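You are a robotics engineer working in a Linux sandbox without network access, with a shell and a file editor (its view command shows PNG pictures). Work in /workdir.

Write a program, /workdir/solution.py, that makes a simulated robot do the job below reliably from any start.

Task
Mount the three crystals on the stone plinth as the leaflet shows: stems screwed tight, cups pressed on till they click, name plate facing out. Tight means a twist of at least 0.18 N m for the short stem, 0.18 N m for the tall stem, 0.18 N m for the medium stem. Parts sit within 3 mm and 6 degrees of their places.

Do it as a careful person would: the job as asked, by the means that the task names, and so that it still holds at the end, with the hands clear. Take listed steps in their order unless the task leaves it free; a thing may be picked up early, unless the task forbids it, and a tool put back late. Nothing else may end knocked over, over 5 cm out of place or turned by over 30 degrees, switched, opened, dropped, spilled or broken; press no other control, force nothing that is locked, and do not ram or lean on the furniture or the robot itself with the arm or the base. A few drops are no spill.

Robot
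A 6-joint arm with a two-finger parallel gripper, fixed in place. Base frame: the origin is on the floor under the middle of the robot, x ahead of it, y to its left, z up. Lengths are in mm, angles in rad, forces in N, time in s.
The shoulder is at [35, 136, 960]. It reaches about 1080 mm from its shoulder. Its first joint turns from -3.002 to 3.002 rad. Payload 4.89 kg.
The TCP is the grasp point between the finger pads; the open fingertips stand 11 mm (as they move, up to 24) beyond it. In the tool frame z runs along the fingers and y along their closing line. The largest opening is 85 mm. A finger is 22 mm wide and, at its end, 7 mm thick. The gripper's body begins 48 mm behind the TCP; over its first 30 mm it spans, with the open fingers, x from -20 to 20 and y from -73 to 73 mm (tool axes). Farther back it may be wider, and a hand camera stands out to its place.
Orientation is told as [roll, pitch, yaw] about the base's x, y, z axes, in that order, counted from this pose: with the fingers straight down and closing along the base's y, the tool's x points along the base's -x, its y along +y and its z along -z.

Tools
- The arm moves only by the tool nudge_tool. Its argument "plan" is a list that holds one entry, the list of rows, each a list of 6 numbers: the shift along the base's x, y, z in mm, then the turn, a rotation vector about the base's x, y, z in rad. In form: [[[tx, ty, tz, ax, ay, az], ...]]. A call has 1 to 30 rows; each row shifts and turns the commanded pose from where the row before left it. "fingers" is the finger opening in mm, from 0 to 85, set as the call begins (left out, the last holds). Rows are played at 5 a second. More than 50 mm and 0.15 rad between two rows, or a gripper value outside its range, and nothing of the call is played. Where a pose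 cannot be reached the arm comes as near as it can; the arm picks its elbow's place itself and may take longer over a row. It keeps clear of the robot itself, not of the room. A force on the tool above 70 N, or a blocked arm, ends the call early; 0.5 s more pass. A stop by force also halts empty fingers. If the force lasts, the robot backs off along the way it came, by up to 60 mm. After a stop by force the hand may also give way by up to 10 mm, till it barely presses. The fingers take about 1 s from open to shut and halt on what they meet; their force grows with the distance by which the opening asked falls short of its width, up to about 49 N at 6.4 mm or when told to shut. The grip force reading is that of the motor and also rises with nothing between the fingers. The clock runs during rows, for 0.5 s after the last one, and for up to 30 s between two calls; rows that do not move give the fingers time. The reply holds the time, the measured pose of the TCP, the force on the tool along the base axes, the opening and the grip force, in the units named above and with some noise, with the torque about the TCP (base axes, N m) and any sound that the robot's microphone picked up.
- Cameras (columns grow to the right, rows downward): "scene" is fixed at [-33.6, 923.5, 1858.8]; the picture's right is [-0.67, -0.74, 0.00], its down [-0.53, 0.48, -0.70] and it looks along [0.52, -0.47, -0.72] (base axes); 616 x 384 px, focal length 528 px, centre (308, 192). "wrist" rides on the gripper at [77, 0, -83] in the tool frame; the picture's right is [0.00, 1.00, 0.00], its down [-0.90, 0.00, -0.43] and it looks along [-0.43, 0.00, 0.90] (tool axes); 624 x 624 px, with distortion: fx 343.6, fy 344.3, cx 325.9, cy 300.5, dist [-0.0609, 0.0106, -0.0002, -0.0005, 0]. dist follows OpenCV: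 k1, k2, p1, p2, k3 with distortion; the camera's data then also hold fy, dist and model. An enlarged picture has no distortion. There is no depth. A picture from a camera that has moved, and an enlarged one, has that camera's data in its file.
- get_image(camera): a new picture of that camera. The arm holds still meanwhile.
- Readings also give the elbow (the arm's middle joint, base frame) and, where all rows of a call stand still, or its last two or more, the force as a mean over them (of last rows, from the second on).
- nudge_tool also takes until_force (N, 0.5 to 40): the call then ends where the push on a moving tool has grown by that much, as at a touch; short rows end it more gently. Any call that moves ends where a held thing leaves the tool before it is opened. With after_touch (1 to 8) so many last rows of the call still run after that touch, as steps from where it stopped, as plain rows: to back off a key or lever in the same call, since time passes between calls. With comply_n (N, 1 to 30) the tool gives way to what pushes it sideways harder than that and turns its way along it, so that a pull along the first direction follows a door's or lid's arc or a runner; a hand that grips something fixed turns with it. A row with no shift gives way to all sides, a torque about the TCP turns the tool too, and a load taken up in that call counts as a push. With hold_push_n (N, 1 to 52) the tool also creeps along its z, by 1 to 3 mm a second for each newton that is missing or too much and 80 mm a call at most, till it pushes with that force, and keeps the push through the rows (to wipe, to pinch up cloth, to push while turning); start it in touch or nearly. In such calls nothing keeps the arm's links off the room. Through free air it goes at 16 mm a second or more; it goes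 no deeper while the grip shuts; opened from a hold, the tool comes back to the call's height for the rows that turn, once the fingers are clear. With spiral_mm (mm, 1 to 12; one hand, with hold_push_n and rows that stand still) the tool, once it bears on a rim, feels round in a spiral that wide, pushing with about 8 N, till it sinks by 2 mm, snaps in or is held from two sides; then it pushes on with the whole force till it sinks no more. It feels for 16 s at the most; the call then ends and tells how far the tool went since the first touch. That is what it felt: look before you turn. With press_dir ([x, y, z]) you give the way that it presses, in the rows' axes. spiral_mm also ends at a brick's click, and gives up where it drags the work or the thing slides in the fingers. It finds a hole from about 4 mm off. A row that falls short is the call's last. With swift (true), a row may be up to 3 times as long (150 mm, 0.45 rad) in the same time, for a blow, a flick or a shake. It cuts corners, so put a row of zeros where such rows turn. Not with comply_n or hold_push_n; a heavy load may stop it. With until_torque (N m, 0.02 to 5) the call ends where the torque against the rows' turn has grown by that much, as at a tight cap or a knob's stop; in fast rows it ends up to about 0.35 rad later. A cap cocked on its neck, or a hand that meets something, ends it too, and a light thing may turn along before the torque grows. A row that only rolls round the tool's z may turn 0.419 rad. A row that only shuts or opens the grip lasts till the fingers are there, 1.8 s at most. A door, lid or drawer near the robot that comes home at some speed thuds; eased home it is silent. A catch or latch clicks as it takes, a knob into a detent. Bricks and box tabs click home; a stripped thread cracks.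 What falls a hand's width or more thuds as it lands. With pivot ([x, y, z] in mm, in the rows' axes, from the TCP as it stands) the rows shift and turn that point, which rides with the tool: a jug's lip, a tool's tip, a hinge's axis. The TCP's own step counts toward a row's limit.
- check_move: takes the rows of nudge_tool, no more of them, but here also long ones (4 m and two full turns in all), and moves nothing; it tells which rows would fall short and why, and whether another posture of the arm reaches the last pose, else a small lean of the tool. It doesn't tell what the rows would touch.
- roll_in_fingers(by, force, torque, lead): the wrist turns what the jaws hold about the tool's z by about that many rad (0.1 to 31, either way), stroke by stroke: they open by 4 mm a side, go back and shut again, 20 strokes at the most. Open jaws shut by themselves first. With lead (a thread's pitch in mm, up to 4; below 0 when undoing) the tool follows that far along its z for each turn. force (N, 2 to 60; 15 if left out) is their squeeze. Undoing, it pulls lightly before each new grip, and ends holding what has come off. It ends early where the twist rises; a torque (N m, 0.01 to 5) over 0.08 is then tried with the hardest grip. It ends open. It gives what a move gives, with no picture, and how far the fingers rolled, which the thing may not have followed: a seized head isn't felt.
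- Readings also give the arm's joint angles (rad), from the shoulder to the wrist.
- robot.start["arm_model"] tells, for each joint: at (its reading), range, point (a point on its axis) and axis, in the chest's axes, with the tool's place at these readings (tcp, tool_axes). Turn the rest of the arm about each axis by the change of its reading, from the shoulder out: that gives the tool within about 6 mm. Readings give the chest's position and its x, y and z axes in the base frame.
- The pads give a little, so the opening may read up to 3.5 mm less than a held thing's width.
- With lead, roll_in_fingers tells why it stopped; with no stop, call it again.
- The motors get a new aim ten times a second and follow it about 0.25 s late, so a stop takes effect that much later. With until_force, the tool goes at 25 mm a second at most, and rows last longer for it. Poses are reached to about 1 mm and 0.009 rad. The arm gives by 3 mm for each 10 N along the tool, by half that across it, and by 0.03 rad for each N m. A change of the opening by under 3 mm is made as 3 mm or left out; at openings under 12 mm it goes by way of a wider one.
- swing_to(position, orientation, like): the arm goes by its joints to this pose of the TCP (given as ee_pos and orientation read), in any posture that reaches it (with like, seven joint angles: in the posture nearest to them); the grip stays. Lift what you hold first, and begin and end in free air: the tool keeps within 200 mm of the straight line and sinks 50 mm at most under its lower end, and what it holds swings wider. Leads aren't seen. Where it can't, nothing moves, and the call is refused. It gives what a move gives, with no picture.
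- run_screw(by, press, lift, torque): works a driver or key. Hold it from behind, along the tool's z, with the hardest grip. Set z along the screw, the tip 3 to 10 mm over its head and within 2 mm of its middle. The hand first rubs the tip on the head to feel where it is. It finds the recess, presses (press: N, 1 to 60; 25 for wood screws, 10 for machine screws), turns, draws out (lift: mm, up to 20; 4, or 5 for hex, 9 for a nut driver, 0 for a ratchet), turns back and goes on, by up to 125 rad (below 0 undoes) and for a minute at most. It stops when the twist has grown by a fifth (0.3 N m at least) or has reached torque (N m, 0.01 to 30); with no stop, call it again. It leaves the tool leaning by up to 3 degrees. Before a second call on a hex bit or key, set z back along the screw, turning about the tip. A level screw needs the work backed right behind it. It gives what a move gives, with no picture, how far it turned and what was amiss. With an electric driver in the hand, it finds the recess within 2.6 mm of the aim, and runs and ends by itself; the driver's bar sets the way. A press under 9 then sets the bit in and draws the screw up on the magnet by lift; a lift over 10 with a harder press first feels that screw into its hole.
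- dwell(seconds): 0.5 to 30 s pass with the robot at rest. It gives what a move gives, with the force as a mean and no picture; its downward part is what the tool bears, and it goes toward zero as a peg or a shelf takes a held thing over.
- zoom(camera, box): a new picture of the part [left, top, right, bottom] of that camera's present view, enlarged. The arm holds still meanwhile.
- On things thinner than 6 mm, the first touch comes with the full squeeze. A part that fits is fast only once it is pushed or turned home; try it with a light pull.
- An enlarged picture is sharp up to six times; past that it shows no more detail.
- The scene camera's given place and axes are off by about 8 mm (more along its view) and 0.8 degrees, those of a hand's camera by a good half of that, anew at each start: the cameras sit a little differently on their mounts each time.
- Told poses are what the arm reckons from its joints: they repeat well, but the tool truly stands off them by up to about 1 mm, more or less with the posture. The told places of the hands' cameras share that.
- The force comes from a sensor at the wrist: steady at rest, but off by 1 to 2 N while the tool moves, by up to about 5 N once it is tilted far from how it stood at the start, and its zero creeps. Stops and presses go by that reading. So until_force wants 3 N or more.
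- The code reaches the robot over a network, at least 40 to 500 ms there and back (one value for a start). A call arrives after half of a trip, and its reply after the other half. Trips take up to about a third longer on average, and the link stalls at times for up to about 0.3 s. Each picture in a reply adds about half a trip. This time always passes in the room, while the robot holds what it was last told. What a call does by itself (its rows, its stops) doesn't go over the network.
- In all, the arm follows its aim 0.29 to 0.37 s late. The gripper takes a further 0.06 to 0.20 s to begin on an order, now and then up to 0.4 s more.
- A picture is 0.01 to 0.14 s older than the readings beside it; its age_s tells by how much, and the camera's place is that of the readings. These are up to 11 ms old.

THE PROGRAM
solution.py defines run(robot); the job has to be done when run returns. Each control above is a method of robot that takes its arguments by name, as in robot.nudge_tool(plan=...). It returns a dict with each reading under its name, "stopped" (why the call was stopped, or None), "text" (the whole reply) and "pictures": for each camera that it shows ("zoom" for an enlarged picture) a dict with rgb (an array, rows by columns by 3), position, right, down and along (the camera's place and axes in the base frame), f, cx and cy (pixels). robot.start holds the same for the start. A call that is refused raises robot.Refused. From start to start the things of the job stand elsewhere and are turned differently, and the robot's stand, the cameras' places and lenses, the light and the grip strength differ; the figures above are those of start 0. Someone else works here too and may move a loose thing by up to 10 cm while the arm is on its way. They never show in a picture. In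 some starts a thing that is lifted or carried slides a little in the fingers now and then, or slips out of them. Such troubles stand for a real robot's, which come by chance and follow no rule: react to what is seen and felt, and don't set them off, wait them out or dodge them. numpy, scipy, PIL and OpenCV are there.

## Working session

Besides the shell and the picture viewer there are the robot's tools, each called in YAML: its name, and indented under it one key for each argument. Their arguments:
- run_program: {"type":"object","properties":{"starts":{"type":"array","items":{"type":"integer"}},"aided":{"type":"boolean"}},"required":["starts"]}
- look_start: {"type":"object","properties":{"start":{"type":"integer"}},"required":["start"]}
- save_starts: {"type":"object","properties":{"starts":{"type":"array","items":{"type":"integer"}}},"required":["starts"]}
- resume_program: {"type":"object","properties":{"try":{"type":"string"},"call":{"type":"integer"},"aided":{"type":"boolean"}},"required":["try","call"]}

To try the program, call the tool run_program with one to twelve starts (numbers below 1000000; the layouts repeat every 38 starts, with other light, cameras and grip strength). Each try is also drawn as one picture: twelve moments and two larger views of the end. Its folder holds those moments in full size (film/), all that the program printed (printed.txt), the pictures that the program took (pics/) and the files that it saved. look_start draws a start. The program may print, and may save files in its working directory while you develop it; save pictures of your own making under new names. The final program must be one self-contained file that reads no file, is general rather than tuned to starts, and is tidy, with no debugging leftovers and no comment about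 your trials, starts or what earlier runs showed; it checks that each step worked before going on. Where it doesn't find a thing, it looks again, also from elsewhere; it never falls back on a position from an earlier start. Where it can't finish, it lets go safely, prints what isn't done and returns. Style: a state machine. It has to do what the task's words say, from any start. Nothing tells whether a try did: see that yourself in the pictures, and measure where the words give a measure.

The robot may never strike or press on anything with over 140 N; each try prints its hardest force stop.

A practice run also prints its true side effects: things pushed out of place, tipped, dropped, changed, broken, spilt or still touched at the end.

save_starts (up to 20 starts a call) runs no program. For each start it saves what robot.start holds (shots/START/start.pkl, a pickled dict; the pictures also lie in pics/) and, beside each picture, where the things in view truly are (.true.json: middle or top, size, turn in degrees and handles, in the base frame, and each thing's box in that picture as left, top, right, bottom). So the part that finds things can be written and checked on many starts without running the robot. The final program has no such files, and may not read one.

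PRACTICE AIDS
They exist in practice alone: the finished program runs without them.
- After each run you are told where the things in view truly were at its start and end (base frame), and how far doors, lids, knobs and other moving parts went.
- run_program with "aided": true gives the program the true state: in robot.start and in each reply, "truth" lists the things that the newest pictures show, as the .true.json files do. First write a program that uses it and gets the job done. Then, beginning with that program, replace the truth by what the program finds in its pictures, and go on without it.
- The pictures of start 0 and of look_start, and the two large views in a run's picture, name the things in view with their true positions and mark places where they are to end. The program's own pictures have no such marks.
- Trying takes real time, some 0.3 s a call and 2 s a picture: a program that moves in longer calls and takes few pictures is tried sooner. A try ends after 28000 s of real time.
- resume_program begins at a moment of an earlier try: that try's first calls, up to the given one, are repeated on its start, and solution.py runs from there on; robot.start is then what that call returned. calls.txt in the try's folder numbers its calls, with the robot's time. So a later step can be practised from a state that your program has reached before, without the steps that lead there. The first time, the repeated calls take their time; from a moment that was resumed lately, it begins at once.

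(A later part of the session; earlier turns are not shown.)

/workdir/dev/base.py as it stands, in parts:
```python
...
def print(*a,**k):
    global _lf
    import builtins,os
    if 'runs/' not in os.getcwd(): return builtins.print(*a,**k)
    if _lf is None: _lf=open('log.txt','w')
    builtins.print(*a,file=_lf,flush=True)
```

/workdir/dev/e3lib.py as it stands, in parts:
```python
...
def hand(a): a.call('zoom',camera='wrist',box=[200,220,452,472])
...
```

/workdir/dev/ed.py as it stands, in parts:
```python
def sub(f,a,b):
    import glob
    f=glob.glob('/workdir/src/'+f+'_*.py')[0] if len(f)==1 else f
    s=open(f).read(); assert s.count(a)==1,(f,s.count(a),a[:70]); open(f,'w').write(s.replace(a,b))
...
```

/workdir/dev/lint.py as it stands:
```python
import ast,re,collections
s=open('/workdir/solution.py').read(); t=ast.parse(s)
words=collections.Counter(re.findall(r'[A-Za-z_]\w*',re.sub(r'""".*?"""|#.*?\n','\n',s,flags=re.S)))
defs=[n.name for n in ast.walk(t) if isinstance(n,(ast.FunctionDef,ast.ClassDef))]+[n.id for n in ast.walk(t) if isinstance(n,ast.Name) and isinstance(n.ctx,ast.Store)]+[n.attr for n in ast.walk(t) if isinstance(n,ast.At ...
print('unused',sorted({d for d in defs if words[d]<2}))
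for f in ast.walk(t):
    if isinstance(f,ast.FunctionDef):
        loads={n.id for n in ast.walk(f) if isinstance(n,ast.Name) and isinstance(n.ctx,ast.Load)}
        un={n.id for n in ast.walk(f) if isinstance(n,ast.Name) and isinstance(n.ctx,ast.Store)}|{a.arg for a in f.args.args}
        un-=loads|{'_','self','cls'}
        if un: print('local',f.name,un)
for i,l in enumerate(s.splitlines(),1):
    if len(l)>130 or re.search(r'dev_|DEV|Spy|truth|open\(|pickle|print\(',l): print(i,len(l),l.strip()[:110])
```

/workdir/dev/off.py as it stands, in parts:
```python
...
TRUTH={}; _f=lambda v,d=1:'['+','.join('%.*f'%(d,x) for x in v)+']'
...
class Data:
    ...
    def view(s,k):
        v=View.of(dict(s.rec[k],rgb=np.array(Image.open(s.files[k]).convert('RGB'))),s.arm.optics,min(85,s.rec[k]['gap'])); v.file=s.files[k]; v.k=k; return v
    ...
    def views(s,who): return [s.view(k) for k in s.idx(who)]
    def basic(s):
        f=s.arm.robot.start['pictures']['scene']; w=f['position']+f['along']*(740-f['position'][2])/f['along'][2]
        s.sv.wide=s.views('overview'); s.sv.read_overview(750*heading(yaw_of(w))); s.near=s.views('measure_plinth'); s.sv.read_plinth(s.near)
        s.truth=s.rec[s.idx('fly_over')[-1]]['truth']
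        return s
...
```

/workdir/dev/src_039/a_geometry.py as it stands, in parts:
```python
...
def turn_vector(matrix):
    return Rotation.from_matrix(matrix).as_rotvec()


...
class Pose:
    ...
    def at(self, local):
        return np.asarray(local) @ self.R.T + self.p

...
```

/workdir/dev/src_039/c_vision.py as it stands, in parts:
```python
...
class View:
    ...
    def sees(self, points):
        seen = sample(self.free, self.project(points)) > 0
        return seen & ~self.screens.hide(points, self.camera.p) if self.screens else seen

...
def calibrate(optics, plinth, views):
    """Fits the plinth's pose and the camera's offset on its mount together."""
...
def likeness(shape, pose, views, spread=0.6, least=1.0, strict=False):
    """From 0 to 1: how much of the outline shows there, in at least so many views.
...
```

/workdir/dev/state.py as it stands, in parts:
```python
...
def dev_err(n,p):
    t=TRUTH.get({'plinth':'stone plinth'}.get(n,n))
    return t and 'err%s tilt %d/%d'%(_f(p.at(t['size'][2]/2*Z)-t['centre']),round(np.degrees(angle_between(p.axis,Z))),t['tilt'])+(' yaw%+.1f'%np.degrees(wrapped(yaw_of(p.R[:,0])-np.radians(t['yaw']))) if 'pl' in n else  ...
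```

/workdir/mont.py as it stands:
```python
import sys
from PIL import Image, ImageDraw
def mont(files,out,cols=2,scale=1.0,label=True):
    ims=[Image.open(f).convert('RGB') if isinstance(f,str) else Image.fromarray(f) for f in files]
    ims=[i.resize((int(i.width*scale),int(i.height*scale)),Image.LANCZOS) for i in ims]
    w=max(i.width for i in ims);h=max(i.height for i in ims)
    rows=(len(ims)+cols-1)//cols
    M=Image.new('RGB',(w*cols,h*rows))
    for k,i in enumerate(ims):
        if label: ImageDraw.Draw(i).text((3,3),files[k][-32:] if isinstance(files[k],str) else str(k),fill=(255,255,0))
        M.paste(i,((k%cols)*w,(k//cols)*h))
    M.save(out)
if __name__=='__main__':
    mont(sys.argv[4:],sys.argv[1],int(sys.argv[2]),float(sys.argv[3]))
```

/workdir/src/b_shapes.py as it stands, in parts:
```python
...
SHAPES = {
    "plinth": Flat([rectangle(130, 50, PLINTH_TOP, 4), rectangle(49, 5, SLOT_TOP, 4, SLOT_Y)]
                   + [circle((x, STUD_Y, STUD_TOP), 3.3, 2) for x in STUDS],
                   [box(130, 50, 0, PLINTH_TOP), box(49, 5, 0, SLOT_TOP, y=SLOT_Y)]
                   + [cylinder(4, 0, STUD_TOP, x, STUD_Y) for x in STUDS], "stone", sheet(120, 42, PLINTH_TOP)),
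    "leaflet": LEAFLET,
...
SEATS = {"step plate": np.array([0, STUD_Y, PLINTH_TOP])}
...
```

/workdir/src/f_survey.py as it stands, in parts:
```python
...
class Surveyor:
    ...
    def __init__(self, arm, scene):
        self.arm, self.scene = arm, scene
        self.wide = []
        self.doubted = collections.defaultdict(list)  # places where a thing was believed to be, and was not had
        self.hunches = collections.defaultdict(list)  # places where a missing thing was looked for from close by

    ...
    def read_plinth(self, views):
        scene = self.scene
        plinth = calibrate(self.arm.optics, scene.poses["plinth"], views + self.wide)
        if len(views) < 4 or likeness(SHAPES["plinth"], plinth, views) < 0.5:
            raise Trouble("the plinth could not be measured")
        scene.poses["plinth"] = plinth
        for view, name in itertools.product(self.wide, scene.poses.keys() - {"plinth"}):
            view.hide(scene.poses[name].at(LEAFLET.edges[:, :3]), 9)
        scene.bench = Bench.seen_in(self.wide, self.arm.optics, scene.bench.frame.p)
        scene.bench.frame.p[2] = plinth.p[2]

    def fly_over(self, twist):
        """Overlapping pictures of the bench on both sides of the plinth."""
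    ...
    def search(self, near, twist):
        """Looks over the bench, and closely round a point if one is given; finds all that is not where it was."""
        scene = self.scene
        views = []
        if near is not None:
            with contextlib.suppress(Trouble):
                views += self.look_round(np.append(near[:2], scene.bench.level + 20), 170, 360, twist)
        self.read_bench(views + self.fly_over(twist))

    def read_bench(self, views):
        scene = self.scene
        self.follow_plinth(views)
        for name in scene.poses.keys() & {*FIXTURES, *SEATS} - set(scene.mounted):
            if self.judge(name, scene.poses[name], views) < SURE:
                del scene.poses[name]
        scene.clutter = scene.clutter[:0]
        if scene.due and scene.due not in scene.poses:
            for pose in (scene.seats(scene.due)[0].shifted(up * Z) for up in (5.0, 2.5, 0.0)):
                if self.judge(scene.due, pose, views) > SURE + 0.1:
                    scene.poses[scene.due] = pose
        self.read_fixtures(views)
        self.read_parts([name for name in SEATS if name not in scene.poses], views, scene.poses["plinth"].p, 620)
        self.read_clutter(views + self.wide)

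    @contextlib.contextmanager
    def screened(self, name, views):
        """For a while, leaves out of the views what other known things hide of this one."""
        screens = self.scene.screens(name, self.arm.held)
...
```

```bash
cd /workdir && cat dev/off.py && cat dev/ed.py && cat build.py && grep -n "^def \|^class " src/*.py
```

```text
"""offline harness: exec src, load a run's pictures"""
import glob,pickle,sys,time,os
sys.path.insert(0,'/workdir')
SRC=''.join(open(f).read() for f in sorted(glob.glob('/workdir/src/[a-z]_*.py')))
open('/tmp/allsrc_%d.py'%os.getpid(),'w').write(SRC)
exec(compile(SRC,'/tmp/allsrc_%d.py'%os.getpid(),'exec'))
TRUTH={}; _f=lambda v,d=1:'['+','.join('%.*f'%(d,x) for x in v)+']'
exec(open('/workdir/dev/state.py').read())
from PIL import Image
from mont import mont
np.set_printoptions(precision=2,suppress=True,linewidth=160)
cv2.setNumThreads(1)
class FakeRobot:
    class Refused(Exception): pass
    def __init__(s,start): s.start=pickle.load(open(f'/workdir/shots/{start%38}/start.pkl','rb'))
class Data:
    def __init__(s,d):
        s.d=d; s.rec=pickle.load(open(d+'/pics.pkl','rb')); s.files=sorted(glob.glob(d+'/pics/*zoom.png'),key=lambda f:int(os.path.basename(f).split('_')[0]))
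        s.start=int(d.split('start')[-1]); s.scene=Scene(); s.arm=Arm(FakeRobot(s.start),s.scene); s.sv=Surveyor(s.arm,s.scene)
    def view(s,k):
        v=View.of(dict(s.rec[k],rgb=np.array(Image.open(s.files[k]).convert('RGB'))),s.arm.optics,min(85,s.rec[k]['gap'])); v.file=s.files[k]; v.k=k; return v
    def idx(s,who):
        out=[]
        for k,r in enumerate(s.rec):
            if who in r['who']: out.append(k)
            elif out: break
        return out
    def views(s,who): return [s.view(k) for k in s.idx(who)]
    def basic(s):
        f=s.arm.robot.start['pictures']['scene']; w=f['position']+f['along']*(740-f['position'][2])/f['along'][2]
        s.sv.wide=s.views('overview'); s.sv.read_overview(750*heading(yaw_of(w))); s.near=s.views('measure_plinth'); s.sv.read_plinth(s.near)
        s.truth=s.rec[s.idx('fly_over')[-1]]['truth']
        return s
def true_flat(t): return level_pose([*t['centre'][:2],t['foot_top_z'][0]],np.radians(t['yaw']))
def draw(v,items,crop=None,size=400):
    im=np.array(Image.open(v.file).convert('RGB')); k=1; o=np.zeros(2)
    if crop is not None:
        c=v.project(crop[0]); r=crop[1]/v.grain(crop[0]); k=size/(2*r); o=c-r
        im=cv2.warpAffine(im,np.array([[k,0,-k*o[0]],[0,k,-k*o[1]]]),(size,size),flags=cv2.INTER_CUBIC)
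    for name,pose in items:
        sh=SHAPES[name]; e=sh.outline(pose.local(v.camera.p))
        for (u,w),wt in zip((v.project(pose.at(e[:,:3]))-o)*k,e[:,6]):
            if abs(u)<3000 and abs(w)<3000: cv2.circle(im,(int(u*8),int(w*8)),7,(0,255,0) if wt>0.5 else (0,200,255),-1,cv2.LINE_AA,3)
    return im
def ortho(v,frame,hx,hy,z,res=0.25):
    im=np.array(Image.open(v.file).convert('RGB'))
    pts=grid(frame,np.arange(-hx,hx,res),np.arange(-hy,hy,res))+z*Z
    im=np.ascontiguousarray(sample(im,v.project(pts)).transpose(1,0,2)[::-1])
    for x in np.arange(-(hx//10)*10,hx,10):
        for y in np.arange(-(hy//10)*10,hy,10): cv2.circle(im,(int((x+hx)/res),int((hy-y)/res)-1),2 if x%50==0 and y%50==0 else 1,(0,255,255) if x%50==0 and y%50==0 else (0,0,255),-1)
    return im
def load_scene(st):
    d=pickle.load(open(f'/workdir/scenes/{st}.pkl','rb')); sc=Scene(); sc.poses={n:Pose(*v) for n,v in d['poses'].items()}; sc.clutter=d['clutter']; b=d['bench']; sc.bench=Bench(Pose(b[0],b[1]),b[2],b[3])
    for n,p in sc.poses.items():
        if n in WAISTS and (p.axis[2]>0.98 or 'ball' in n): p=sc.poses[n]=p.turned(turn_onto(p.axis,Z),p.at(SHAPES[n].middle)); p.p[2]=sc.bench.level+sc.ground(p.p)
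    return sc,Arm(FakeRobot(int(st)),sc)
def load_job(run,call,k=0):
    S=[eval(l) for l in open(f'/workdir/runs/{run}/states.txt') if l.startswith("{'n': %s,"%call)][k]
    J=Job(FakeRobot(int(run.split('start')[-1]))); dev_restore(J,S); J.arm.tool=J.arm.aim; J.arm.joints=J.arm.kinematics.joints(J.arm.aim); return J
def why(J,pose,gap,load=None,spare=0.2,ignore=()):
    arm,sc=J.arm,J.scene; b=arm.bodies(pose,gap,load,spare)
    if b is None: return 'unreachable %s'%arm.kinematics.joints(pose)
    G={n:[(p,SHAPES[n].solids)] for n,p in sc.poses.items() if n!=arm.held and n not in ignore}; G['bench']=[(sc.bench.frame,sc.bench.solids())]
    if len(sc.clutter): G['clutter']=[(sc.bench.frame,sc.clutter)]
    return sorted((round(float(Obstacles(g).gap(x)),1),n,k) for n,g in G.items() for k,x in zip(('fingers','hand','arm','load'),b))[:2]
def states(run): return [eval(l) for l in open(f'/workdir/runs/{run}/states.txt')]
def inspections(run,name):
    """(job, views, truth) for each locate of name"""
    D=Data('/workdir/runs/'+run); S=states(run)
    for a,b in zip(S,S[1:]):
        if a['state']=='locate' and b['name']==name and name in a['poses']:
            J=Job(FakeRobot(D.start)); dev_restore(J,a); D.arm.optics=J.arm.optics
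            ks=[k for k,r in enumerate(D.rec) if a['n']<r['n']<=b['n']]
            if ks: TRUTH.update(D.rec[ks[-1]]['truth']); yield J,[D.view(k) for k in ks]
def searches(run):
    D=Data('/workdir/runs/'+run); S=states(run)
    for a,b in zip(S,S[1:]):
        if a['state']=='search':
            def get(a=a,b=b):
                J=Job(FakeRobot(D.start)); dev_restore(J,a); D.arm.optics=J.arm.optics
                ks=[k for k,r in enumerate(D.rec) if a['n']<r['n']<=b['n']]
                TRUTH.update(D.rec[ks[-1]]['truth']); return J,[D.view(k) for k in ks],{k:Pose(*v) for k,v in b['poses'].items()}
            yield a,get
def topview(sc,c,r=200,extra=()):
    im=np.full((600,600,3),255,np.uint8); k=300/r
    P=lambda q:(int(300+(q[0]-c[0])*k),int(300-(q[1]-c[1])*k))
    for q in sc.bench.frame.at(sc.clutter[:,:3]): cv2.circle(im,P(q),int(12*k),(170,170,170),-1)
    for i,(n,q) in enumerate(sc.poses.items()):
        col=[int(v) for v in np.random.default_rng(i).integers(0,200,3)]
        for s in q.at(skin_balls(SHAPES[n])[:,:3]): cv2.circle(im,P(s),1,col,-1)
    for s in extra: cv2.circle(im,P(s),2,(255,0,0),-1)
    return im
def raw_views(run,arm,a,b):
    import json
    out=[]
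    for f in sorted(glob.glob(f'/workdir/runs/{run}/pics/*zoom.png'),key=lambda f:int(os.path.basename(f).split('_')[0])):
        n=int(os.path.basename(f).split('_')[0])
        if a<=n<=b: v=View.of(dict(json.load(open(f[:-3]+'json')),rgb=np.array(Image.open(f).convert('RGB'))),arm.optics,85); v.file=f; v.n=n; out.append(v)
    return out
def sub(f,a,b):
    import glob
    f=glob.glob('/workdir/src/'+f+'_*.py')[0] if len(f)==1 else f
    s=open(f).read(); assert s.count(a)==1,(f,s.count(a),a[:70]); open(f,'w').write(s.replace(a,b))
def between(f,a,z,b):
    """replace from a up to (not including) z; z=None: to the end"""
    import glob
    f=glob.glob('/workdir/src/'+f+'_*.py')[0] if len(f)==1 else f
    s=open(f).read(); assert s.count(a)==1,(f,s.count(a),a[:70]); i=s.index(a); j=s.index(z,i+1) if z else len(s); open(f,'w').write(s[:i]+b+s[j:])
"""build.py dev | final | resume RUN CALL [hook.py]"""
import glob,sys,pickle,os
os.chdir('/workdir')
src=''.join(open(f).read() for f in sorted(glob.glob('src/[a-z]_*.py')))
if sys.argv[1]=='final': src=''.join(l for l in src.splitlines(True) if not l.rstrip().endswith('# DEV'))
else:
    src+=open('dev/logger.py').read()+open('dev/state.py').read()
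    if sys.argv[1]=='dev':
        for f in sys.argv[2:]: src+=open(f).read()
    if sys.argv[1]=='resume':
        L=[l for l in open(sys.argv[2]+'/states.txt') if l.startswith("{'n': %s,"%sys.argv[3])]
        s=pickle.load(open('shots/0/start.pkl','rb'))
        src+='STATE='+L[0]+'START0='+repr({k:s[k] for k in ('arm_model','chest position','ee_pos','orientation','finger_gap','contact_force','moment','joint angles')})+'\n'; print(L[0][:50])
        for f in sys.argv[4:]: src+=open(f).read()
open('solution.py','w').write(src); compile(src,'solution.py','exec')
src/a_geometry.py:22:class Trouble(Exception):
src/a_geometry.py:26:class Lost(Trouble):
src/a_geometry.py:36:def unit(v):
src/a_geometry.py:40:def turn(vector):
src/a_geometry.py:45:def turn_vector(matrix):
src/a_geometry.py:49:def angle_between(a, b):
src/a_geometry.py:53:def wrapped(angle, period=2 * np.pi):
src/a_geometry.py:57:def heading(yaw):
src/a_geometry.py:61:def yaw_of(v):
src/a_geometry.py:65:def turn_onto(a, b):
src/a_geometry.py:70:class Pose:
src/a_geometry.py:100:def level_pose(p, yaw):
src/a_geometry.py:104:class Kinematics:
src/b_shapes.py:5:def line(a, b, step, weight=1.0):
src/b_shapes.py:13:def loop(corners, step):
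src/b_shapes.py:17:def rectangle(hx, hy, z, step, y=0.0):
src/b_shapes.py:21:def circle(centre, radius, step):
src/b_shapes.py:28:def box(hx, hy, z0, z1, x=0.0, y=0.0):
src/b_shapes.py:32:def cylinder(radius, z0, z1, x=0.0, y=0.0):
src/b_shapes.py:36:class Facets:
src/b_shapes.py:51:class Shape:
src/b_shapes.py:60:class Flat(Shape):
src/b_shapes.py:75:class NamePlate(Flat):
src/b_shapes.py:96:class Turned(Shape):
src/b_shapes.py:157:class Ball(Turned):
src/b_shapes.py:171:class Clawed(Turned):
src/b_shapes.py:185:class Pointed(Turned):
src/b_shapes.py:206:def stem(length):
src/b_shapes.py:214:def cup(radius, height, kind=Turned, more=()):
src/b_shapes.py:220:def sheet(hx, hy, z):
src/b_shapes.py:294:def fingertip(gap):
src/b_shapes.py:300:def hand_balls(gap):
src/b_shapes.py:316:def hand_hulls(gap):
src/b_shapes.py:329:def moved_balls(pose, balls):
src/b_shapes.py:334:def skin_balls(shape):
src/c_vision.py:3:def ramp(value, zero, one):
src/c_vision.py:7:def sample(image, uv):
src/c_vision.py:13:class Optics:
src/c_vision.py:21:class View:
src/c_vision.py:152:def best_views(views, points, count):
src/c_vision.py:171:class Trace:
src/c_vision.py:218:def apart(shape, a, b):
src/c_vision.py:223:def traces(views, shape, pose, reach):
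src/c_vision.py:227:def solve(found, levers, spread, give):
src/c_vision.py:245:def fit(shape, pose, views, give, spreads=(2.5, 1.5, 0.9, 0.5, 0.3), axes=np.eye(3)):
src/c_vision.py:256:def calibrate(optics, plinth, views):
src/c_vision.py:268:def likeness(shape, pose, views, spread=0.6, least=1.0, strict=False):
src/c_vision.py:284:def sweep(shape, views, spots, attitudes, grain, keep, count=4, allowed=lambda pose: True):
src/d_scene.py:3:def solid_distances(points, frames, solids):
src/d_scene.py:13:def distances_to(name, pose, points):
src/d_scene.py:17:def shared(name, pose, other, there):
src/d_scene.py:25:def mosaic(views, points, kind):
src/d_scene.py:35:def grid(frame, xs, ys):
src/d_scene.py:40:def upper_end(values):
src/d_scene.py:47:class Bench:
src/d_scene.py:100:class Obstacles:
src/d_scene.py:125:class Scene:
src/e_arm.py:6:def steps_between(a, b, stride, swing):
src/e_arm.py:13:class Arm:
src/f_survey.py:7:def level_attitudes(height=0.0, period=2 * np.pi, step=0.07):
src/f_survey.py:11:def is_upright(pose):
src/f_survey.py:15:def resting_attitudes(shape, heights, leaning):
src/f_survey.py:39:def ends_in(holder, offsets, leans=(0,)):
src/f_survey.py:45:def lettering(pose, views, heights):
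src/f_survey.py:58:def read_name_plate(score, pose, views):
src/f_survey.py:65:class Surveyor:
src/g_planner.py:27:def waist_grips(name, low, high, width):
src/g_planner.py:45:def spins(first, step):
src/g_planner.py:49:def end_grips(name):
src/g_planner.py:57:def plate_grips(width, slants, places, heights):
src/g_planner.py:66:def step_plate_grips():
src/g_planner.py:74:def name_plate_grips():
src/g_planner.py:87:def grips_on(name):
src/g_planner.py:96:def within(most, cost):
src/g_planner.py:101:def from_above(places, grip):
src/g_planner.py:105:class Planner:
src/h_fitter.py:14:def clicked(heard):
src/h_fitter.py:18:def centred(name, in_hand):
src/h_fitter.py:32:class Fitter:
src/i_job.py:3:class Job:
src/i_job.py:248:def run(robot):
```

```bash
cd /workdir && sed -n 1,60p src/c_vision.py && sed -n 150,331p src/c_vision.py
```

```text
# ---------------------------------------------------------------- pictures

def ramp(value, zero, one):
    return np.clip((value - zero) / (one - zero), 0, 1)


def sample(image, uv):
    """Values of an image at the points uv (n x 2 or n x m x 2); 0 outside it."""
    grid = np.asarray(uv, np.float32).reshape(len(uv), -1, 2)
    return cv2.remap(image, grid, None, cv2.INTER_LINEAR).reshape(uv.shape[:-1] + image.shape[2:])


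class Optics:
    """What is learnt about the hand camera: its offset on the mount and the bench's tint in it."""

    def __init__(self):
        self.offset = Pose()
        self.tint = np.zeros(2)


class View:
    """One picture without distortion, and the maps made from it. These are kept in whole numbers, to save room."""

    BINS = 8

    def __init__(self, rgb, free, told, focal, centre, optics, blur=0.7):
        self.rgb, self.free, self.told, self.blur = rgb, free, told, blur
        self.focal, self.centre, self.optics = focal, np.array(centre), optics
        self.screens = None
        self._colours, self._plumb = {}, {}

    @classmethod
    def of(cls, picture, optics, gap):
        rgb = np.uint8(picture["rgb"])
        axes = Rotation.from_matrix(np.column_stack([picture[k] for k in ("right", "down", "along")])).as_matrix()
        view = cls(rgb, np.ones(rgb.shape[:2], np.uint8), Pose(picture["position"], axes),
                   picture["f"], (picture["cx"] - 0.5, picture["cy"] - 0.5), optics)
        rim = round(view.focal * (0.02 if optics.offset.p.any() else 0.1))
        for hull in hand_hulls(gap):
            view.hide(view.tool.at(hull), rim)
        return view

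    @property
    def camera(self):
        return self.told @ self.optics.offset

    @property
    def tool(self):
        return self.told @ CAMERA.inverse()

    def hide(self, corners, rim=1):
        """Leaves out what a convex body covers."""
        polygon = [cv2.convexHull(np.int32(np.clip(self.project(corners), -30000, 30000)))]
        cv2.fillPoly(self.free, polygon, 0)
        cv2.polylines(self.free, polygon, True, 0, rim)

    def project(self, points):
        q = self.camera.local(points)
        return q[..., :2] / np.maximum(q[..., 2:], 1.0) * self.focal + self.centre



def best_views(views, points, count):
    """Up to count views that show most of the points, from directions as different as possible."""
    middle = np.mean(points, axis=0)
    shares = [view.sees(points).mean() for view in views]
    left = [(view, share, unit(view.camera.p - middle)) for view, share in zip(views, shares) if share > 0.4]
    chosen = []

    def worth(entry):
        view, share, ray = entry
        apart = min([angle_between(ray, other[2]) for other in chosen], default=0.5)
        return share ** 2 * ray[2] / np.sqrt(view.grain(middle)) * (0.05 + min(apart, 0.5))

    while left and len(chosen) < count:
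        chosen.append(left.pop(int(np.argmax([worth(entry) for entry in left]))))
    return [entry[0] for entry in chosen]


# ---------------------------------------------------------------- fitting outlines

class Trace:
    """The edges that one view shows within reach (mm) of each point of a thing's outline."""

    def __init__(self, view, shape, pose, reach):
        camera = view.camera
        outline = shape.outline(pose.local(camera.p))
        outline = outline[view.sees(pose.at(outline[:, :3]))]
        self.view, self.count, self.colour = view, len(outline), shape.colour_from(pose.local(camera.p))
        if not self.count:
            return
        self.points = pose.at(outline[:, :3])
        across = np.cross(unit(self.points - camera.p), outline[:, 3:6] @ pose.R.T)
        self.weights = outline[:, 6] * np.linalg.norm(across, axis=1)
        self.normals = unit(across)
        self.grain = view.grain(self.points.mean(0))
        step = max(0.7 * self.grain, reach / 24)
        steps = step * np.arange(-int(reach / step) - 2, int(reach / step) + 3)
        uv = view.project(self.points)
        per_mm = view.project(self.points + self.normals) - uv
        strength, c, s = view.edges(uv[:, None] + steps[:, None] * per_mm[:, None])
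        seen = self.normals @ camera.R
        angle = 2 * np.arctan2(seen[:, 1:2], seen[:, :1])
        aligned = ramp(c * np.cos(angle) + s * np.sin(angle), 0.55, 0.93)[:, 1:-1]
        before, here, after = strength[:, :-2], strength[:, 1:-1], strength[:, 2:]
        peak = (here > before) & (here >= after)
        self.sure = peak * aligned * here ** 2 / (here ** 2 + 1)
        self.pull = self.sure * np.sqrt(np.minimum(here, 9.0))
        self.offsets = steps[1:-1] + peak * step * 0.5 * (before - after) / np.minimum(before - 2 * here + after, -1e-6)

    def _near(self, moved, spread):
        return np.exp(-0.5 * ((self.offsets - moved) / max(spread, 0.8 * self.grain)) ** 2)

    def targets(self, moved, spread):
        """Where the edges draw each point along its normal, and how firmly."""
        pull = self.pull * self._near(moved[:, None], spread)
        total = pull.sum(1) + 1e-9
        firm = self.weights * total / (total + 0.3) / max(spread, 0.8 * self.grain) ** 2
        return (pull * self.offsets).sum(1) / total, firm

    def found(self, spread):
        return self.weights @ (self.sure * self._near(0.0, spread)).max(1)

    def lever(self, about):
        """Motion of the points along their normals per shift and per turn about a point."""
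        return np.hstack([self.normals, np.cross(self.points - about, self.normals)])


def apart(shape, a, b):
    """How far any part of a thing moves from one pose to the other."""
    return np.linalg.norm(a.at(shape.patch) - b.at(shape.patch), axis=1).max()


def traces(views, shape, pose, reach):
    return [trace for trace in (Trace(view, shape, pose, reach) for view in views) if trace.count > 5]


def solve(found, levers, spread, give):
    """The small motion that lays the outlines on the edges; give is how far each unknown may go."""
    step = np.zeros(len(give))
    for _ in range(4):
        matrix, vector = np.diag(1 / (np.square(give) + 1e-14)), np.zeros(len(give))
        for trace, lever in zip(found, levers):
            target, firm = trace.targets(lever @ step, spread)
            matrix += 0.1 * lever.T @ (firm[:, None] * lever)
            vector += 0.1 * lever.T @ (firm * target)
        step = np.linalg.solve(matrix, vector)
    return step


LEVEL = (5, 5, 0, 0, 0, 0.2)
UPRIGHT = (5, 5, 5, 0, 0, 0.2)
FREE = (5, 5, 5, 0.15, 0.15, 0.15)


def fit(shape, pose, views, give, spreads=(2.5, 1.5, 0.9, 0.5, 0.3), axes=np.eye(3)):
    """Refines a thing's pose; give holds the freedom of its shifts and turns along the axes."""
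    basis = np.kron(np.eye(2), axes)
    for spread in spreads:
        middle = pose.at(shape.patch.mean(0))
        found = traces(views, shape, pose, 3 * spread)
        step = basis @ solve(found, [trace.lever(middle) @ basis for trace in found], spread, give)
        pose = pose.turned(turn(step[3:]), middle).shifted(step[:3])
    return pose


def calibrate(optics, plinth, views):
    """Fits the plinth's pose and the camera's offset on its mount together."""
    for spread in (6, 5, 4, 3, 2, 1.5, 1, 0.7, 0.5, 0.5, 0.4):
        found = traces(views, SHAPES["plinth"], plinth, 3 * spread)
        levers = [np.hstack([t.lever(plinth.p), -t.lever(t.view.camera.p) @ np.kron(np.eye(2), t.view.camera.R)])
                  for t in found]
        step = solve(found, levers, spread, (8, 8, 2, 0, 0, 0.1, 4, 4, 4, 0.008, 0.008, 0.008))
        plinth = plinth.turned(turn(step[3:6]), plinth.p).shifted(step[:3])
        optics.offset = optics.offset @ Pose(step[6:9], turn(step[9:]))
    return plinth


def likeness(shape, pose, views, spread=0.6, least=1.0, strict=False):
    """From 0 to 1: how much of the outline shows there, in at least so many views.

    Its colour must be right too; for pale things only if strict, as the hand's shadow dulls them from close by.
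    """
    found = traces(views, shape, pose, 3 * spread)
    if not found:
        return 0.0
    edge = sum(trace.found(spread) for trace in found) / (sum(trace.weights.sum() for trace in found) + 3)
    patch = pose.at(shape.patch)
    tones = np.concatenate([t.view.colour(t.colour, patch)[t.view.sees(patch)] for t in found])
    excused = shape.colour in ("white", "stone", "pink") and not strict
    colour = max(ramp(tones.sum() / (len(tones) + 1e-6), 0.15, 0.7), 0.85 * excused)
    return float(edge * colour * min(1.0, len(tones) / len(patch) / least))


def sweep(shape, views, spots, attitudes, grain, keep, count=4, allowed=lambda pose: True):
    """Tries the thing at all spots (n x 3) in all attitudes (poses relative to a spot); the best poses."""
    scores = np.zeros((len(attitudes), len(spots)), np.float32)
    size = np.abs(shape.patch - shape.patch.mean(0)).max()
    tiles = np.unique(np.floor(spots[:, :2] / (70 * grain)), axis=0, return_inverse=True)[1].ravel()
    for tile in np.unique(tiles):
        members = np.flatnonzero(tiles == tile)
        middle = spots[members].mean(0)
        around = np.vstack([spots[members][::1 + len(members) // 20] + size * d for d in (X, -X, Y, -Y)])
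        votes, seen = np.zeros((2, len(attitudes), len(members)))
        for view in best_views(views, around, count):
            view = view.plumb(middle[2], grain)
            eye, (rows, columns) = view.camera.p, view.free.shape
            table = view.edge_votes * (view.free > 0)
            for k, attitude in enumerate(attitudes):
                pose = attitude.shifted(middle)
                outline = shape.outline(pose.local(eye))
                outline = outline[::1 + len(outline) // 70]
                points, patch = pose.at(outline[:, :3]), pose.at(shape.patch[::1 + len(shape.patch) // 14])
                uv = view.project(points)
                along = view.project(points + outline[:, 3:6] @ pose.R.T) - uv
                weights = outline[:, 6] * np.linalg.norm(along, axis=1)
                bins = np.rint(np.arctan2(along[:, 0], -along[:, 1]) / np.pi * view.BINS).astype(int) % view.BINS
                shifts = np.rint((spots[members] - middle)[:, :2] * [-1, 1] / view.grain(patch.mean(0))).astype(int)
                pixels = np.rint(np.vstack([uv, view.project(patch)])).astype(int)
                u = np.clip(shifts[:, :1] + pixels[:, 0], 0, columns - 1)
                index = np.clip(shifts[:, 1:] + pixels[:, 1], 0, rows - 1) * columns + u
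                edge = table.take(index[:, :len(uv)] + bins * rows * columns) @ (0.01 * weights / weights.sum())
                shown = view.free.take(index[:, len(uv):]).mean(1)
                tone = view.colour_map(shape.colour_from(pose.local(eye))).take(index[:, len(uv):]).mean(1)
                votes[k] += edge * ramp(tone / (255 * shown + 1e-6), 0.1, 0.8)
                seen[k] += shown
        scores[:, members] = votes / (seen + 0.3)
    best, tried = [], []
    column = 0 if isinstance(shape, Flat) else 2
    while len(best) < keep and len(tried) < 6 * keep and scores.size and scores.max() > 0.08:
        k, n = np.unravel_index(np.argmax(scores), scores.shape)
        pose = attitudes[k].shifted(spots[n])
        tried.append(n)
        best += [pose] * int(allowed(pose))
        away = np.linalg.norm(spots - spots[n], axis=1) / grain
        alike = [other.R[:, column] @ pose.R[:, column] > 0.9 for other in attitudes]
        scores[np.ix_(alike, away < 6)] = 0
        if np.sum(away[tried] < 14) >= 3:
            scores[:, away < 14] = 0
    return best
```

```bash
cd /workdir && cat src/i_job.py && cat dev/jcal.py && cat dev/first.py dev/h_first.py
```

```text
# ---------------------------------------------------------------- the job

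class Job:
    """The state machine. Each state is a method that does one step, checks it and returns the next state."""

    PATIENCE = 20  # setbacks and extra moves allowed for one part

    def __init__(self, robot):
        self.scene = Scene()
        self.arm = Arm(robot, self.scene)
        self.surveyor = Surveyor(self.arm, self.scene)
        self.planner = Planner(self.arm, self.scene)
        self.fitter = Fitter(self.arm, self.scene)
        self.surveyed = False
        self.plinth_fresh = False  # whether the plinth was measured anew for the due part
        self.errands = []  # (part, place to keep it away from) for parts to be moved before their turn
        self.fastened = set()  # stems that came tight and cups that clicked
        self.name = self.move = self.trouble = None
        self.setbacks = 0  # with the due part
        self.stumbles = 0  # setbacks since it was last taken
        self.misses = 0  # tries at its seat that failed since the plinth was measured

    def work(self):
        state = self.survey
        state = dev_first(self, state)  # DEV
        while state:
            try:
                dev_state(self, state)  # DEV
                state = state()
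            except Trouble as trouble:
                print(f"Setback: {trouble}.")
                self.trouble = trouble
                self.setbacks += 1
                state = self.recover if self.setbacks <= self.PATIENCE else self.give_up

    @property
    def twist(self):
        """Makes each new look after a setback come from elsewhere."""
        return (0.0, 0.6, -0.6)[self.setbacks % 3]

    def survey(self):
        self.surveyor.overview(self.twist / 2)
        self.surveyor.measure_plinth()
        self.surveyed = True
        return self.search

    def search(self):
        if self.name in self.scene.poses and self.name not in self.scene.mounted:
            self.surveyor.doubt(self.name)
        self.surveyor.search(getattr(self.trouble, "near", None), self.twist)
        self.errands = [(name, None) for name in WAISTS if name in self.scene.poses and name != self.scene.due
                        and name not in self.scene.mounted and self.planner.shut_in_later(name)]
        return self.locate

    def locate(self):
        if not self.scene.due:
            return self.review
        self.name = self.errands[0][0] if self.errands else self.scene.due
        if self.errands and self.name not in self.scene.poses:
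            self.errands.pop(0)
            return self.locate
        self.scene.place(self.name, self.surveyor.inspect(self.name, self.twist))
        return self.plan_errand if self.errands else self.decide

    def plan_errand(self):
        self.move = self.planner.plan(self.name, False, shun=self.errands[0][1])
        if not self.move:
            self.errands.pop(0)
        return self.grasp if self.move else self.locate

    def seated(self, name):
        aside, up, angle = self.scene.misfit(name, self.scene.poses[name])
        print("MISFIT", name, round(aside, 1), round(up, 1), round(angle, 3))  # DEV
        return np.hypot(aside, up) < 2.8 and angle < 0.1

    def started(self, name):
        """Whether a stem or cup is on its stud or pin, from which it must not be pulled."""
        aside, up, angle = self.scene.misfit(name, self.scene.poses[name])
        return name in STEMS + CUPS and aside < 3.5 and up < 7.5 and angle < 0.15

    def decide(self):
        """Ticks the due part off if it is seen to be mounted; otherwise plans its next move."""
        scene, name = self.scene, self.name
        if not self.seated(name) and (self.misses or scene.misfit(name, scene.poses[name])[0] < 15):
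            self.surveyor.remeasure_plinth(self.twist)
            self.plinth_fresh, self.misses = True, 0
        if self.seated(name) and (name in self.fastened or name not in STEMS + CUPS):
            print(f"Mounted: {name}.")
            scene.mounted.append(name)
            self.plinth_fresh, self.setbacks, self.misses = False, 0, 0
            return self.locate
        self.fastened.discard(name)
        if name in CUPS and self.started(name):
            return self.press
        self.move = self.planner.in_place(name) if self.started(name) else self.planner.plan(name)
        return self.grasp if self.move else self.make_room

    def make_room(self):
        """For a part that cannot be taken: has a neighbour moved, or pushes the part itself out of its corner."""
        name, point = self.name, self.scene.poses[self.name].p
        blocker = self.planner.blocker(name)
        if blocker:
            self.errands.append((blocker, point))
            raise Trouble(f"the {blocker} is in the way of the {name}")
        shove = not self.started(name) and self.planner.shove(name)
        if not shove:
            raise Lost(f"there is no way to take the {name}", point)
        self.fitter.shove(*shove)
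        raise Trouble(f"the {name} had to be pushed clear")

    def grasp(self):
        move, self.stumbles = self.move, 0
        print("MOVE", move.name, move.final, "w", move.grip.width, "slant", round(np.degrees(move.grip.slant)), "open", move.opening, "merit", round(move.merit, 1), move.goal.p.round(0), round(move.goal.axis[2], 2))  # DEV
        self.planner.tried[move.name].append(self.scene.poses[move.name] @ move.grip.hand)
        self.fitter.take(move)
        if move.final and self.started(move.name):
            return self.fasten
        self.fitter.lift()
        return self.carry

    def redirect(self, mount):
        """Chooses a goal for the held part as it now sits in the fingers; after repeated setbacks, one elsewhere."""
        slid = apart(SHAPES[self.name], self.arm.in_hand, self.move.grip.hand.inverse())
        mount = mount and self.move.final and (slid < 6 or self.name not in STEMS + CUPS)
        move = self.planner.amend(self.move, mount, self.move.goal.p if self.stumbles > 2 else None)
        self.move = move or self.move
        return self.carry if move else self.put_back

    def carry(self):
        """Takes the held part to above its goal and sees that it has not slid in the fingers."""
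        arm, name, move = self.arm, self.name, self.move
        if apart(SHAPES[name], arm.in_hand, move.grip.hand.inverse()) > 3:
            return self.redirect(True)
        height = HOVER + ENTRY[name] * (move.final or name == "name plate")
        arm.travel((move.goal @ arm.in_hand.inverse()).shifted(height * Z))
        if self.fitter.check_hold() > 3:
            raise Trouble(f"the {name} slid in the fingers")
        return self.insert if move.final else self.set_down

    def set_down(self):
        goal = self.move.goal
        if self.name == "name plate" and abs(goal.R[2, 0]) > 0.9:
            self.fitter.slot_in(goal)
        else:
            self.fitter.hover(goal, HOVER)
            left = self.fitter.lower(goal.shifted(-4 * Z)) - 4
            if left > 5.5 and not self.fitter.edge_on and self.fitter.check_hold() < 3:
                self.scene.mark(goal.p + left * Z)
                raise Trouble(f"something is under the {self.name}")
        self.fitter.let_go(self.arm.gap + RELEASE + 3)
        if self.errands:
            self.errands.pop(0)
        else:
            self.setbacks += 1
        return self.locate if self.setbacks <= self.PATIENCE else self.give_up

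    def put_back(self):
        """Returns the held part to where it was taken from."""
        arm, place = self.arm, self.scene.poses[self.arm.held]
        arm.travel((place @ arm.in_hand.inverse()).shifted(HOVER * Z))
        self.fitter.lower(place)
        self.fitter.let_go(arm.gap + 6)
        raise Trouble(f"the {self.name} had to be put back")

    def shed(self):
        """Lays the held part down by touch alone: at a free place or, failing that, right below."""
        arm, name = self.arm, self.arm.held
        for _, point in self.planner.free_spots(name, None):
            with contextlib.suppress(Trouble):
                arm.travel(arm.kinematics.posed(point + (2 * SHAPES[name].size + 40) * Z, arm.wrist()))
                break
        if arm.held:
            arm.straight(arm.aim.shifted((self.scene.bench.level - arm.aim.p[2]) * Z), stride=3.0, until_force=4.0)
            self.fitter.let_go(arm.gap + RELEASE + 3)
        raise Lost(f"the {name} had to be laid down", arm.tool.p)

    def insert(self):
        """Sees that the plinth is where it was, and lowers the held part to its seat."""
        self.misses += 1
        if not self.plinth_fresh and not self.surveyor.plinth_in_place():
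            raise Trouble("the plinth is not where it was")
        self.fitter.insert(self.move.goal)
        self.misses = 0
        return self.fasten if self.name in STEMS + CUPS else self.release

    def fasten(self):
        home = self.fitter.screw() if self.name in STEMS else self.fitter.press()
        home = home and not (globals().get("DEV_TIPS") and self.name in CUPS)  # DEV
        if not home:
            raise Trouble(f"the {self.name} is not fast yet")
        self.fastened.add(self.name)
        return self.locate

    def press(self):
        move = self.planner.pressing(self.name)
        if not (move and self.fitter.press_with_tips(move)):
            raise Trouble(f"the {self.name} could not be pressed home")
        self.fastened.add(self.name)
        return self.locate

    def release(self):
        self.fitter.let_go(self.arm.gap + RELEASE)
        self.scene.place(self.name, self.move.goal)
        self.setbacks += 1
        return self.locate if self.setbacks <= self.PATIENCE + 1 else self.give_up

    def review(self):
        """Looks once more at the crystals, which only rest in their cups."""
        for name in CRYSTALS:
            self.scene.mounted.remove(name)
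            self.scene.place(name, self.surveyor.inspect(name, self.twist))
            if not self.seated(name):
                raise Trouble(f"the {name} has shifted")
            self.scene.mounted.append(name)
        return self.withdraw

    def recover(self):
        """Gets clear after a setback. A held part that missed its seat is set down, to be measured anew."""
        arm = self.arm
        arm.back_off()
        if not self.surveyed:
            return self.survey
        if not arm.held:
            return self.search if isinstance(self.trouble, Lost) else self.locate
        self.stumbles += 1
        if self.stumbles > 4 or self.fitter.check_hold() == np.inf:
            return self.shed
        return self.redirect(not self.misses)

    def give_up(self):
        """Lets go of what is held, as gently as it can."""
        with contextlib.suppress(Trouble):
            self.arm.back_off()
            if self.arm.held:
                self.shed()
        with contextlib.suppress(Trouble):
            if self.arm.held:
                self.fitter.let_go(self.arm.gap + RELEASE)
        return self.withdraw

    def withdraw(self):
        with contextlib.suppress(Trouble):
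            self.arm.travel(self.arm.home)
        undone = [name for name in SEATS if name not in self.scene.mounted]
        print(f"Not done: {', '.join(undone)}." if undone else "The crystal stand is complete.")


def run(robot):
    robot = Spy(robot)  # DEV
    Job(robot).work()
exec(open('/workdir/dev/off.py').read())
sh=SHAPES['plinth']
def screws(K,tool):
    q=K.joints(tool); fr=level_pose(K.base,q[0])
    elbow=K.upper*np.array([np.sin(q[1]),0,np.cos(q[1])]); wrist=elbow+K.fore*np.array([np.sin(q[1]+q[2]),0,np.cos(q[1]+q[2])]); on=turn((q[1]+q[2]-q[3])*Y)[:,0]
    A=np.array([Y,Y,Y,on])@fr.R.T; C=fr.at([np.zeros(3),elbow,wrist,wrist+K.aside*Y])
    return A,C
def camera(v):
    c=v.told@v.optics.offset; d=getattr(v.optics,'dq',None)
    if d is None or not hasattr(v,'A'): return c
    return Pose(c.p+d@np.cross(v.A,c.p-v.C),turn(d@v.A)@c.R)
View.camera=property(camera)
def cal(optics,plinth,views,spreads,gq):
    for spread in spreads:
        found = traces(views, sh, plinth, 3 * spread)
        levers = [np.hstack([t.lever(plinth.p), -t.lever(t.view.camera.p) @ np.hstack([np.kron(np.eye(2), t.view.camera.R),np.hstack([np.cross(t.view.A,t.view.camera.p-t.view.C),t.view.A]).T])]) for t in found]
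        step = solve(found, levers, spread, (8, 8, 2, 0, 0, 0.1, 4, 4, 4, 0.008, 0.008, 0.008)+gq)
        plinth = plinth.turned(turn(step[3:6]), plinth.p).shifted(step[:3])
        optics.offset = optics.offset @ Pose(step[6:9], turn(step[9:12])); optics.dq=optics.dq+step[12:]
    return plinth
for d in sorted(glob.glob('/workdir/runs/041*'))[2:]:
  D=Data(d).basic(); TRUTH.update(D.truth); p=D.scene.poses['plinth']; o=D.arm.optics; F=[v for v in D.views('fly_over') if v.sees(p.at(sh.patch)).mean()>0.4]
  for v in F+D.near+D.sv.wide: v.A,v.C=screws(D.arm.kinematics,v.tool)
  o.dq=np.zeros(4)
  def rep(tag,p): print('  ',tag,dev_err('plinth',p).replace(' tilt 0/0',''),o.offset.p.round(1),np.degrees(turn_vector(o.offset.R)),np.degrees(o.dq),'near %.3f fly %.3f'%(likeness(sh,p,D.near,0.3),likeness(sh,p,F,0.3)))
  print(d[-8:]); rep('cur ',p); o0=o.offset
  q=cal(o,p,D.near+F,(1.5,1.2,1,1,0.7,0.7,0.5,0.5,0.4,0.4),(0.001,)*4); rep('joint',q)
import glob,sys,re,numpy as np
for d in sorted(glob.glob('/workdir/runs/%s*'%sys.argv[1])):
    L=open(d+'/log.txt').read(); s=eval(open(d+'/states.txt').readline()); b=s['bench']; R=np.array(b[0][1])
    P=eval(re.search(r'PARTS (.*)',L)[1].replace('np.float64','')); bad=[]
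    m=re.search(r'FOUND (.*)',L)
    for n,e in (eval(m[1]) if m else {}).items():
        v=[float(x) for x in re.findall(r'-?[\d.]+',e)]
        if v and (np.linalg.norm(v[:3])>4 or abs(v[3]-v[4])>12 and 'ball' not in n): bad.append((n,e))
    print(d[-9:],'%.1f %.0f %.0f'%(np.degrees(np.arctan2(R[1,0],R[0,0])),b[2][0]-b[1][0],b[2][1]-b[1][1]),'other' if 'other leaflet' in s['poses'] else '-',min(P.items(),key=lambda e:e[1]),bad,re.findall(r'MISSING (.*)',L),len(re.findall('Setback',L)))
# dev: stop after the first search
def locate(s):
    print('FOUND',{n:dev_err(n,p) for n,p in s.scene.poses.items() if n in SEATS})
    print('MISSING',[n for n in SEATS if n not in s.scene.poses]); return None
Job.locate=locate
```

```bash
cd /workdir && cp -r src dev/src_041 && cat > /tmp/e.py <<'EOF'
exec(open('/workdir/dev/ed.py').read())
sub('c','''def calibrate(optics, plinth, views):
    """Fits the plinth's pose and the camera's offset on its mount together."""
    for spread in (6, 5, 4, 3, 2, 1.5, 1, 0.7, 0.5, 0.5, 0.4):
''','''def calibrate(optics, plinth, views, spreads):
    """Fits the plinth's pose and the camera's offset on its mount together."""
    for spread in spreads:
''')
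sub('f','''        self.wide = []
        self.doubted''','''        self.wide = []
        self.first_views = []  # of the plinth, kept until the bench has been flown over
        self.doubted''')
sub('f','''        plinth = calibrate(self.arm.optics, scene.poses["plinth"], views + self.wide)
''','''        plinth = calibrate(self.arm.optics, scene.poses["plinth"], views + self.wide,
                           (6, 5, 4, 3, 2, 1.5, 1, 0.7, 0.5, 0.5, 0.4))
''')
sub('f','''        scene.poses["plinth"] = plinth
        for view, name in''','''        scene.poses["plinth"], self.first_views = plinth, views
        for view, name in''')
sub('f','''        self.read_bench(views + self.fly_over(twist))

    def read_bench(self, views):
        scene = self.scene
''','''        self.read_bench(views + self.fly_over(twist))

    def recalibrate(self, views):
        """Lets pictures from all over the bench have their say in how the camera sits on the hand."""
        scene, optics, shape = self.scene, self.arm.optics, SHAPES["plinth"]
        old, offset, near = scene.poses["plinth"], optics.offset, self.first_views
        far = [view for view in views if view.sees(old.at(shape.patch)).mean() > 0.4]
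        before = likeness(shape, old, near + far)
        plinth = calibrate(optics, old, near + far, (1.5, 1.2, 1, 1, 0.7, 0.7, 0.5, 0.5, 0.4, 0.4))
        if likeness(shape, plinth, near + far) > before and likeness(shape, plinth, far) > 0.5:
            scene.poses["plinth"], scene.bench.frame.p[2] = plinth, plinth.p[2]
        else:
            optics.offset = offset
        self.first_views = []

    def read_bench(self, views):
        scene = self.scene
        if self.first_views:
            self.recalibrate(views)
''')
EOF
python /tmp/e.py && cat > dev/recal.py <<'EOF'
exec(open('/workdir/dev/off.py').read())
sh=SHAPES['plinth']
for d in sorted(glob.glob('/workdir/runs/041*')):
  if len(sys.argv)>1 and not any(d.endswith('start'+a) for a in sys.argv[1:]): continue
  D=Data(d).basic(); TRUTH.update(D.truth); p=D.scene.poses['plinth']; o=D.arm.optics; V=D.views('fly_over'); F=[v for v in V if v.sees(p.at(sh.patch)).mean()>0.4]
  def rep(tag):
    p=D.scene.poses['plinth']; print('  ',tag,dev_err('plinth',p).replace(' tilt 0/0',''),o.offset.p.round(1),np.degrees(turn_vector(o.offset.R)),'near %.3f fly %.3f'%(likeness(sh,p,D.near,0.3),likeness(sh,p,F,0.3)))
  print(d[-8:]); rep('cur'); D.sv.recalibrate(V); rep('new')
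  if len(sys.argv)>1:
    D.sv.read_bench(V); print({n:dev_err(n,p) for n,p in D.scene.poses.items() if n in SEATS}); print('MISSING',[n for n in SEATS if n not in D.scene.poses])
EOF
OMP_NUM_THREADS=1 timeout 550 python dev/recal.py & OMP_NUM_THREADS=1 timeout 550 python dev/recal.py 55 > /tmp/r55.txt; wait; cat /tmp/r55.txt
```

```text
start103
   cur err[0.5,-0.2,0.3] yaw+0.1 [3.  2.8 1.2] [-0.12  0.27  0.41] near 0.860 fly 0.737
   new err[0.5,-0.2,0.2] yaw+0.2 [3.  2.9 1.4] [-0.1   0.3   0.32] near 0.857 fly 0.822
start104
   cur err[0.8,-0.6,0.3] yaw+0.3 [-1.6  3.6  2. ] [ 0.17  0.06 -0.26] near 0.865 fly 0.746
   new err[0.8,-0.6,0.3] yaw+0.3 [-1.5  3.4  1.9] [ 0.13  0.06 -0.33] near 0.864 fly 0.799
_start49
   cur err[0.7,-0.1,0.1] yaw-0.6 [ 1.1 -2.  -4. ] [ 0.23 -0.14 -0.15] near 0.843 fly 0.697
   new err[0.7,-0.1,0.1] yaw-0.4 [ 1.2 -2.  -4. ] [ 0.22 -0.12 -0.27] near 0.842 fly 0.801
_start50
   cur err[-0.6,0.1,-0.3] yaw-0.1 [ 1.6 -3.7 -9.6] [-0.63 -0.35  0.21] near 0.880 fly 0.804
   new err[-0.6,0.1,-0.3] yaw-0.1 [ 1.6 -3.5 -9.5] [-0.59 -0.33  0.2 ] near 0.880 fly 0.819
_start51
   cur err[0.8,-0.6,-0.3] yaw-0.3 [ 0.3  0.  -7.7] [ 0.4  -0.71 -0.26] near 0.848 fly 0.745
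   new err[0.8,-0.6,-0.3] yaw-0.3 [-0.  -0.1 -7.5] [ 0.39 -0.68 -0.2 ] near 0.848 fly 0.777
_start52
   cur err[-0.6,0.1,0.1] yaw+0.1 [ 1.6 -2.1 -3.6] [0.57 0.26 0.54] near 0.858 fly 0.680
   new err[-0.7,0.1,0.2] yaw+0.1 [ 1.4 -2.4 -3.8] [0.51 0.3  0.53] near 0.848 fly 0.720
_start53
   cur err[0.2,0.0,-0.5] yaw+0.4 [ 0.7 -0.6 -4. ] [0.24 0.07 0.42] near 0.876 fly 0.776
   new err[0.2,0.1,-0.5] yaw+0.3 [ 0.3 -0.6 -4. ] [0.23 0.11 0.51] near 0.871 fly 0.843
_start54
   cur err[-0.1,-0.0,-0.5] yaw-0.4 [ 1.8  1.8 -1.7] [-0.01  0.34 -0.03] near 0.848 fly 0.782
   new err[-0.1,-0.0,-0.4] yaw-0.4 [ 1.6  1.9 -1.8] [0.01 0.38 0.02] near 0.848 fly 0.814
_start55
   cur err[-1.6,0.1,0.2] yaw-0.6 [ 2.7  4.2 -2.4] [-0.52 -0.31 -0.25] near 0.682 fly 0.400
   new err[-1.7,-0.0,0.4] yaw-0.2 [ 2.4  3.9 -1.9] [-0.58 -0.16 -0.57] near 0.657 fly 0.704
_start56
   cur err[-0.4,-0.3,-0.7] yaw-0.5 [  2.1   0.9 -14.2] [-0.33 -0.13  0.08] near 0.845 fly 0.761
   new err[-0.4,-0.3,-0.6] yaw-0.5 [  1.8   0.5 -14.4] [-0.41 -0.08  0.11] near 0.836 fly 0.801
_start55
   cur err[-1.6,0.1,0.2] yaw-0.6 [ 2.7  4.2 -2.4] [-0.52 -0.31 -0.25] near 0.682 fly 0.400
   new err[-1.7,-0.0,0.4] yaw-0.2 [ 2.4  3.9 -1.9] [-0.58 -0.16 -0.57] near 0.657 fly 0.704
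JUDGE plinth 0.77
JUDGE step plate 0.04
JUDGE step plate 0.04
JUDGE step plate 0.04
FLAT crystal board [0.79, 0.51, 0.51, 0.51, 0.39, 0.38, 0.33, 0.33]
FLAT peg board [0.73, 0.64, 0.46, 0.41, 0.37, 0.35, 0.33, 0.25]
FLAT step plate [0.67, 0.47, 0.45, 0.44, 0.38, 0.38, 0.34, 0.2]
FLAT plate rest []
JUDGE name plate 0.77
PARTS {'shor': 0.3, 'tall': 0.5, 'medi': 0.49, 'claw': 0.48, 'deep': 0.55, 'wide': 0.57, 'rose': 0.87, 'amet': 0.62, 'sele': 0.6}
{'step plate': 'err[-1.2,0.5,0.4] tilt 0/0 yaw-179.9', 'name plate': 'err[-1.6,0.9,-0.1] tilt 0/0 yaw+0.1', 'tall stem': 'err[-2.3,-0.9,1.0] tilt 92/91', 'medium stem': 'err[-1.1,-0.3,2.8] tilt 92/92', 'claw cup': 'err[-2.2,-1.9,1.4] tilt 4/0', 'deep cup': 'err[-2.1,-0.6,1.2] tilt 1/0', 'wide cup': 'err[-1.6,-0.9,2.3] tilt 7/0', 'rose quartz ball': 'err[-1.3,1.1,1.8] tilt 0/0', 'amethyst point': 'err[-1.9,1.0,1.5] tilt 0/0', 'selenite tower': 'err[-1.7,0.5,1.0] tilt 0/0', 'short stem': 'err[-1.9,-1.1,1.5] tilt 94/95'}
MISSING []
```

```bash
cd /workdir && python build.py final && python dev/lint.py; python build.py dev && df -h /workdir | tail -1 && du -sh runs && cat sm.sh seg.sh
```

```text
unused ['__matmul__']
local colour_from {'eye'}
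local outline {'eye'}
2474 45 print(f"Setback: {trouble}.")
2530 38 print(f"Mounted: {name}.")
2685 96 print(f"Not done: {', '.join(undone)}." if undone else "The crystal stand is complete.")
/dev/vda        252G  2.2G   80G   3% /
581M	runs
# sm.sh RUNPREFIX : one-line summaries
for d in /workdir/runs/$1*; do echo "--- $(basename $d): $(grep -c '^Mounted' $d/log.txt) mounted; $(tail -1 $d/log.txt | cut -c1-60)"; grep -n '^Setback' $d/log.txt | sed 's/Setback: //; s/the //g' | awk -F: '{if($2==p){c++}else{if(p)print l":" p (c>1?" x"c:"");p=$2;l=$1;c=1}}END{if(p)print l":" p (c>1?" x"c:"")}' | cut -c1-110 | head -${2:-30}; tail -3 $d/printed.txt | cut -c1-200; done
# seg.sh RUN from_regex nlines [occurrence]
f=$(ls -d /workdir/runs/$1)/log.txt; n=$(grep -n "$2" $f | sed -n "${4:-1}p" | cut -d: -f1); sed -n "$((n-${5:-0})),$((n+$3))p" $f | sed 's/<[a-z_<]*//; s/until_/u/; s/fingers=\([0-9.]*\)/f\1/; s/stopped in row/stop/; s/ t[0-9]* / /' | cut -c1-${W:-190}
```

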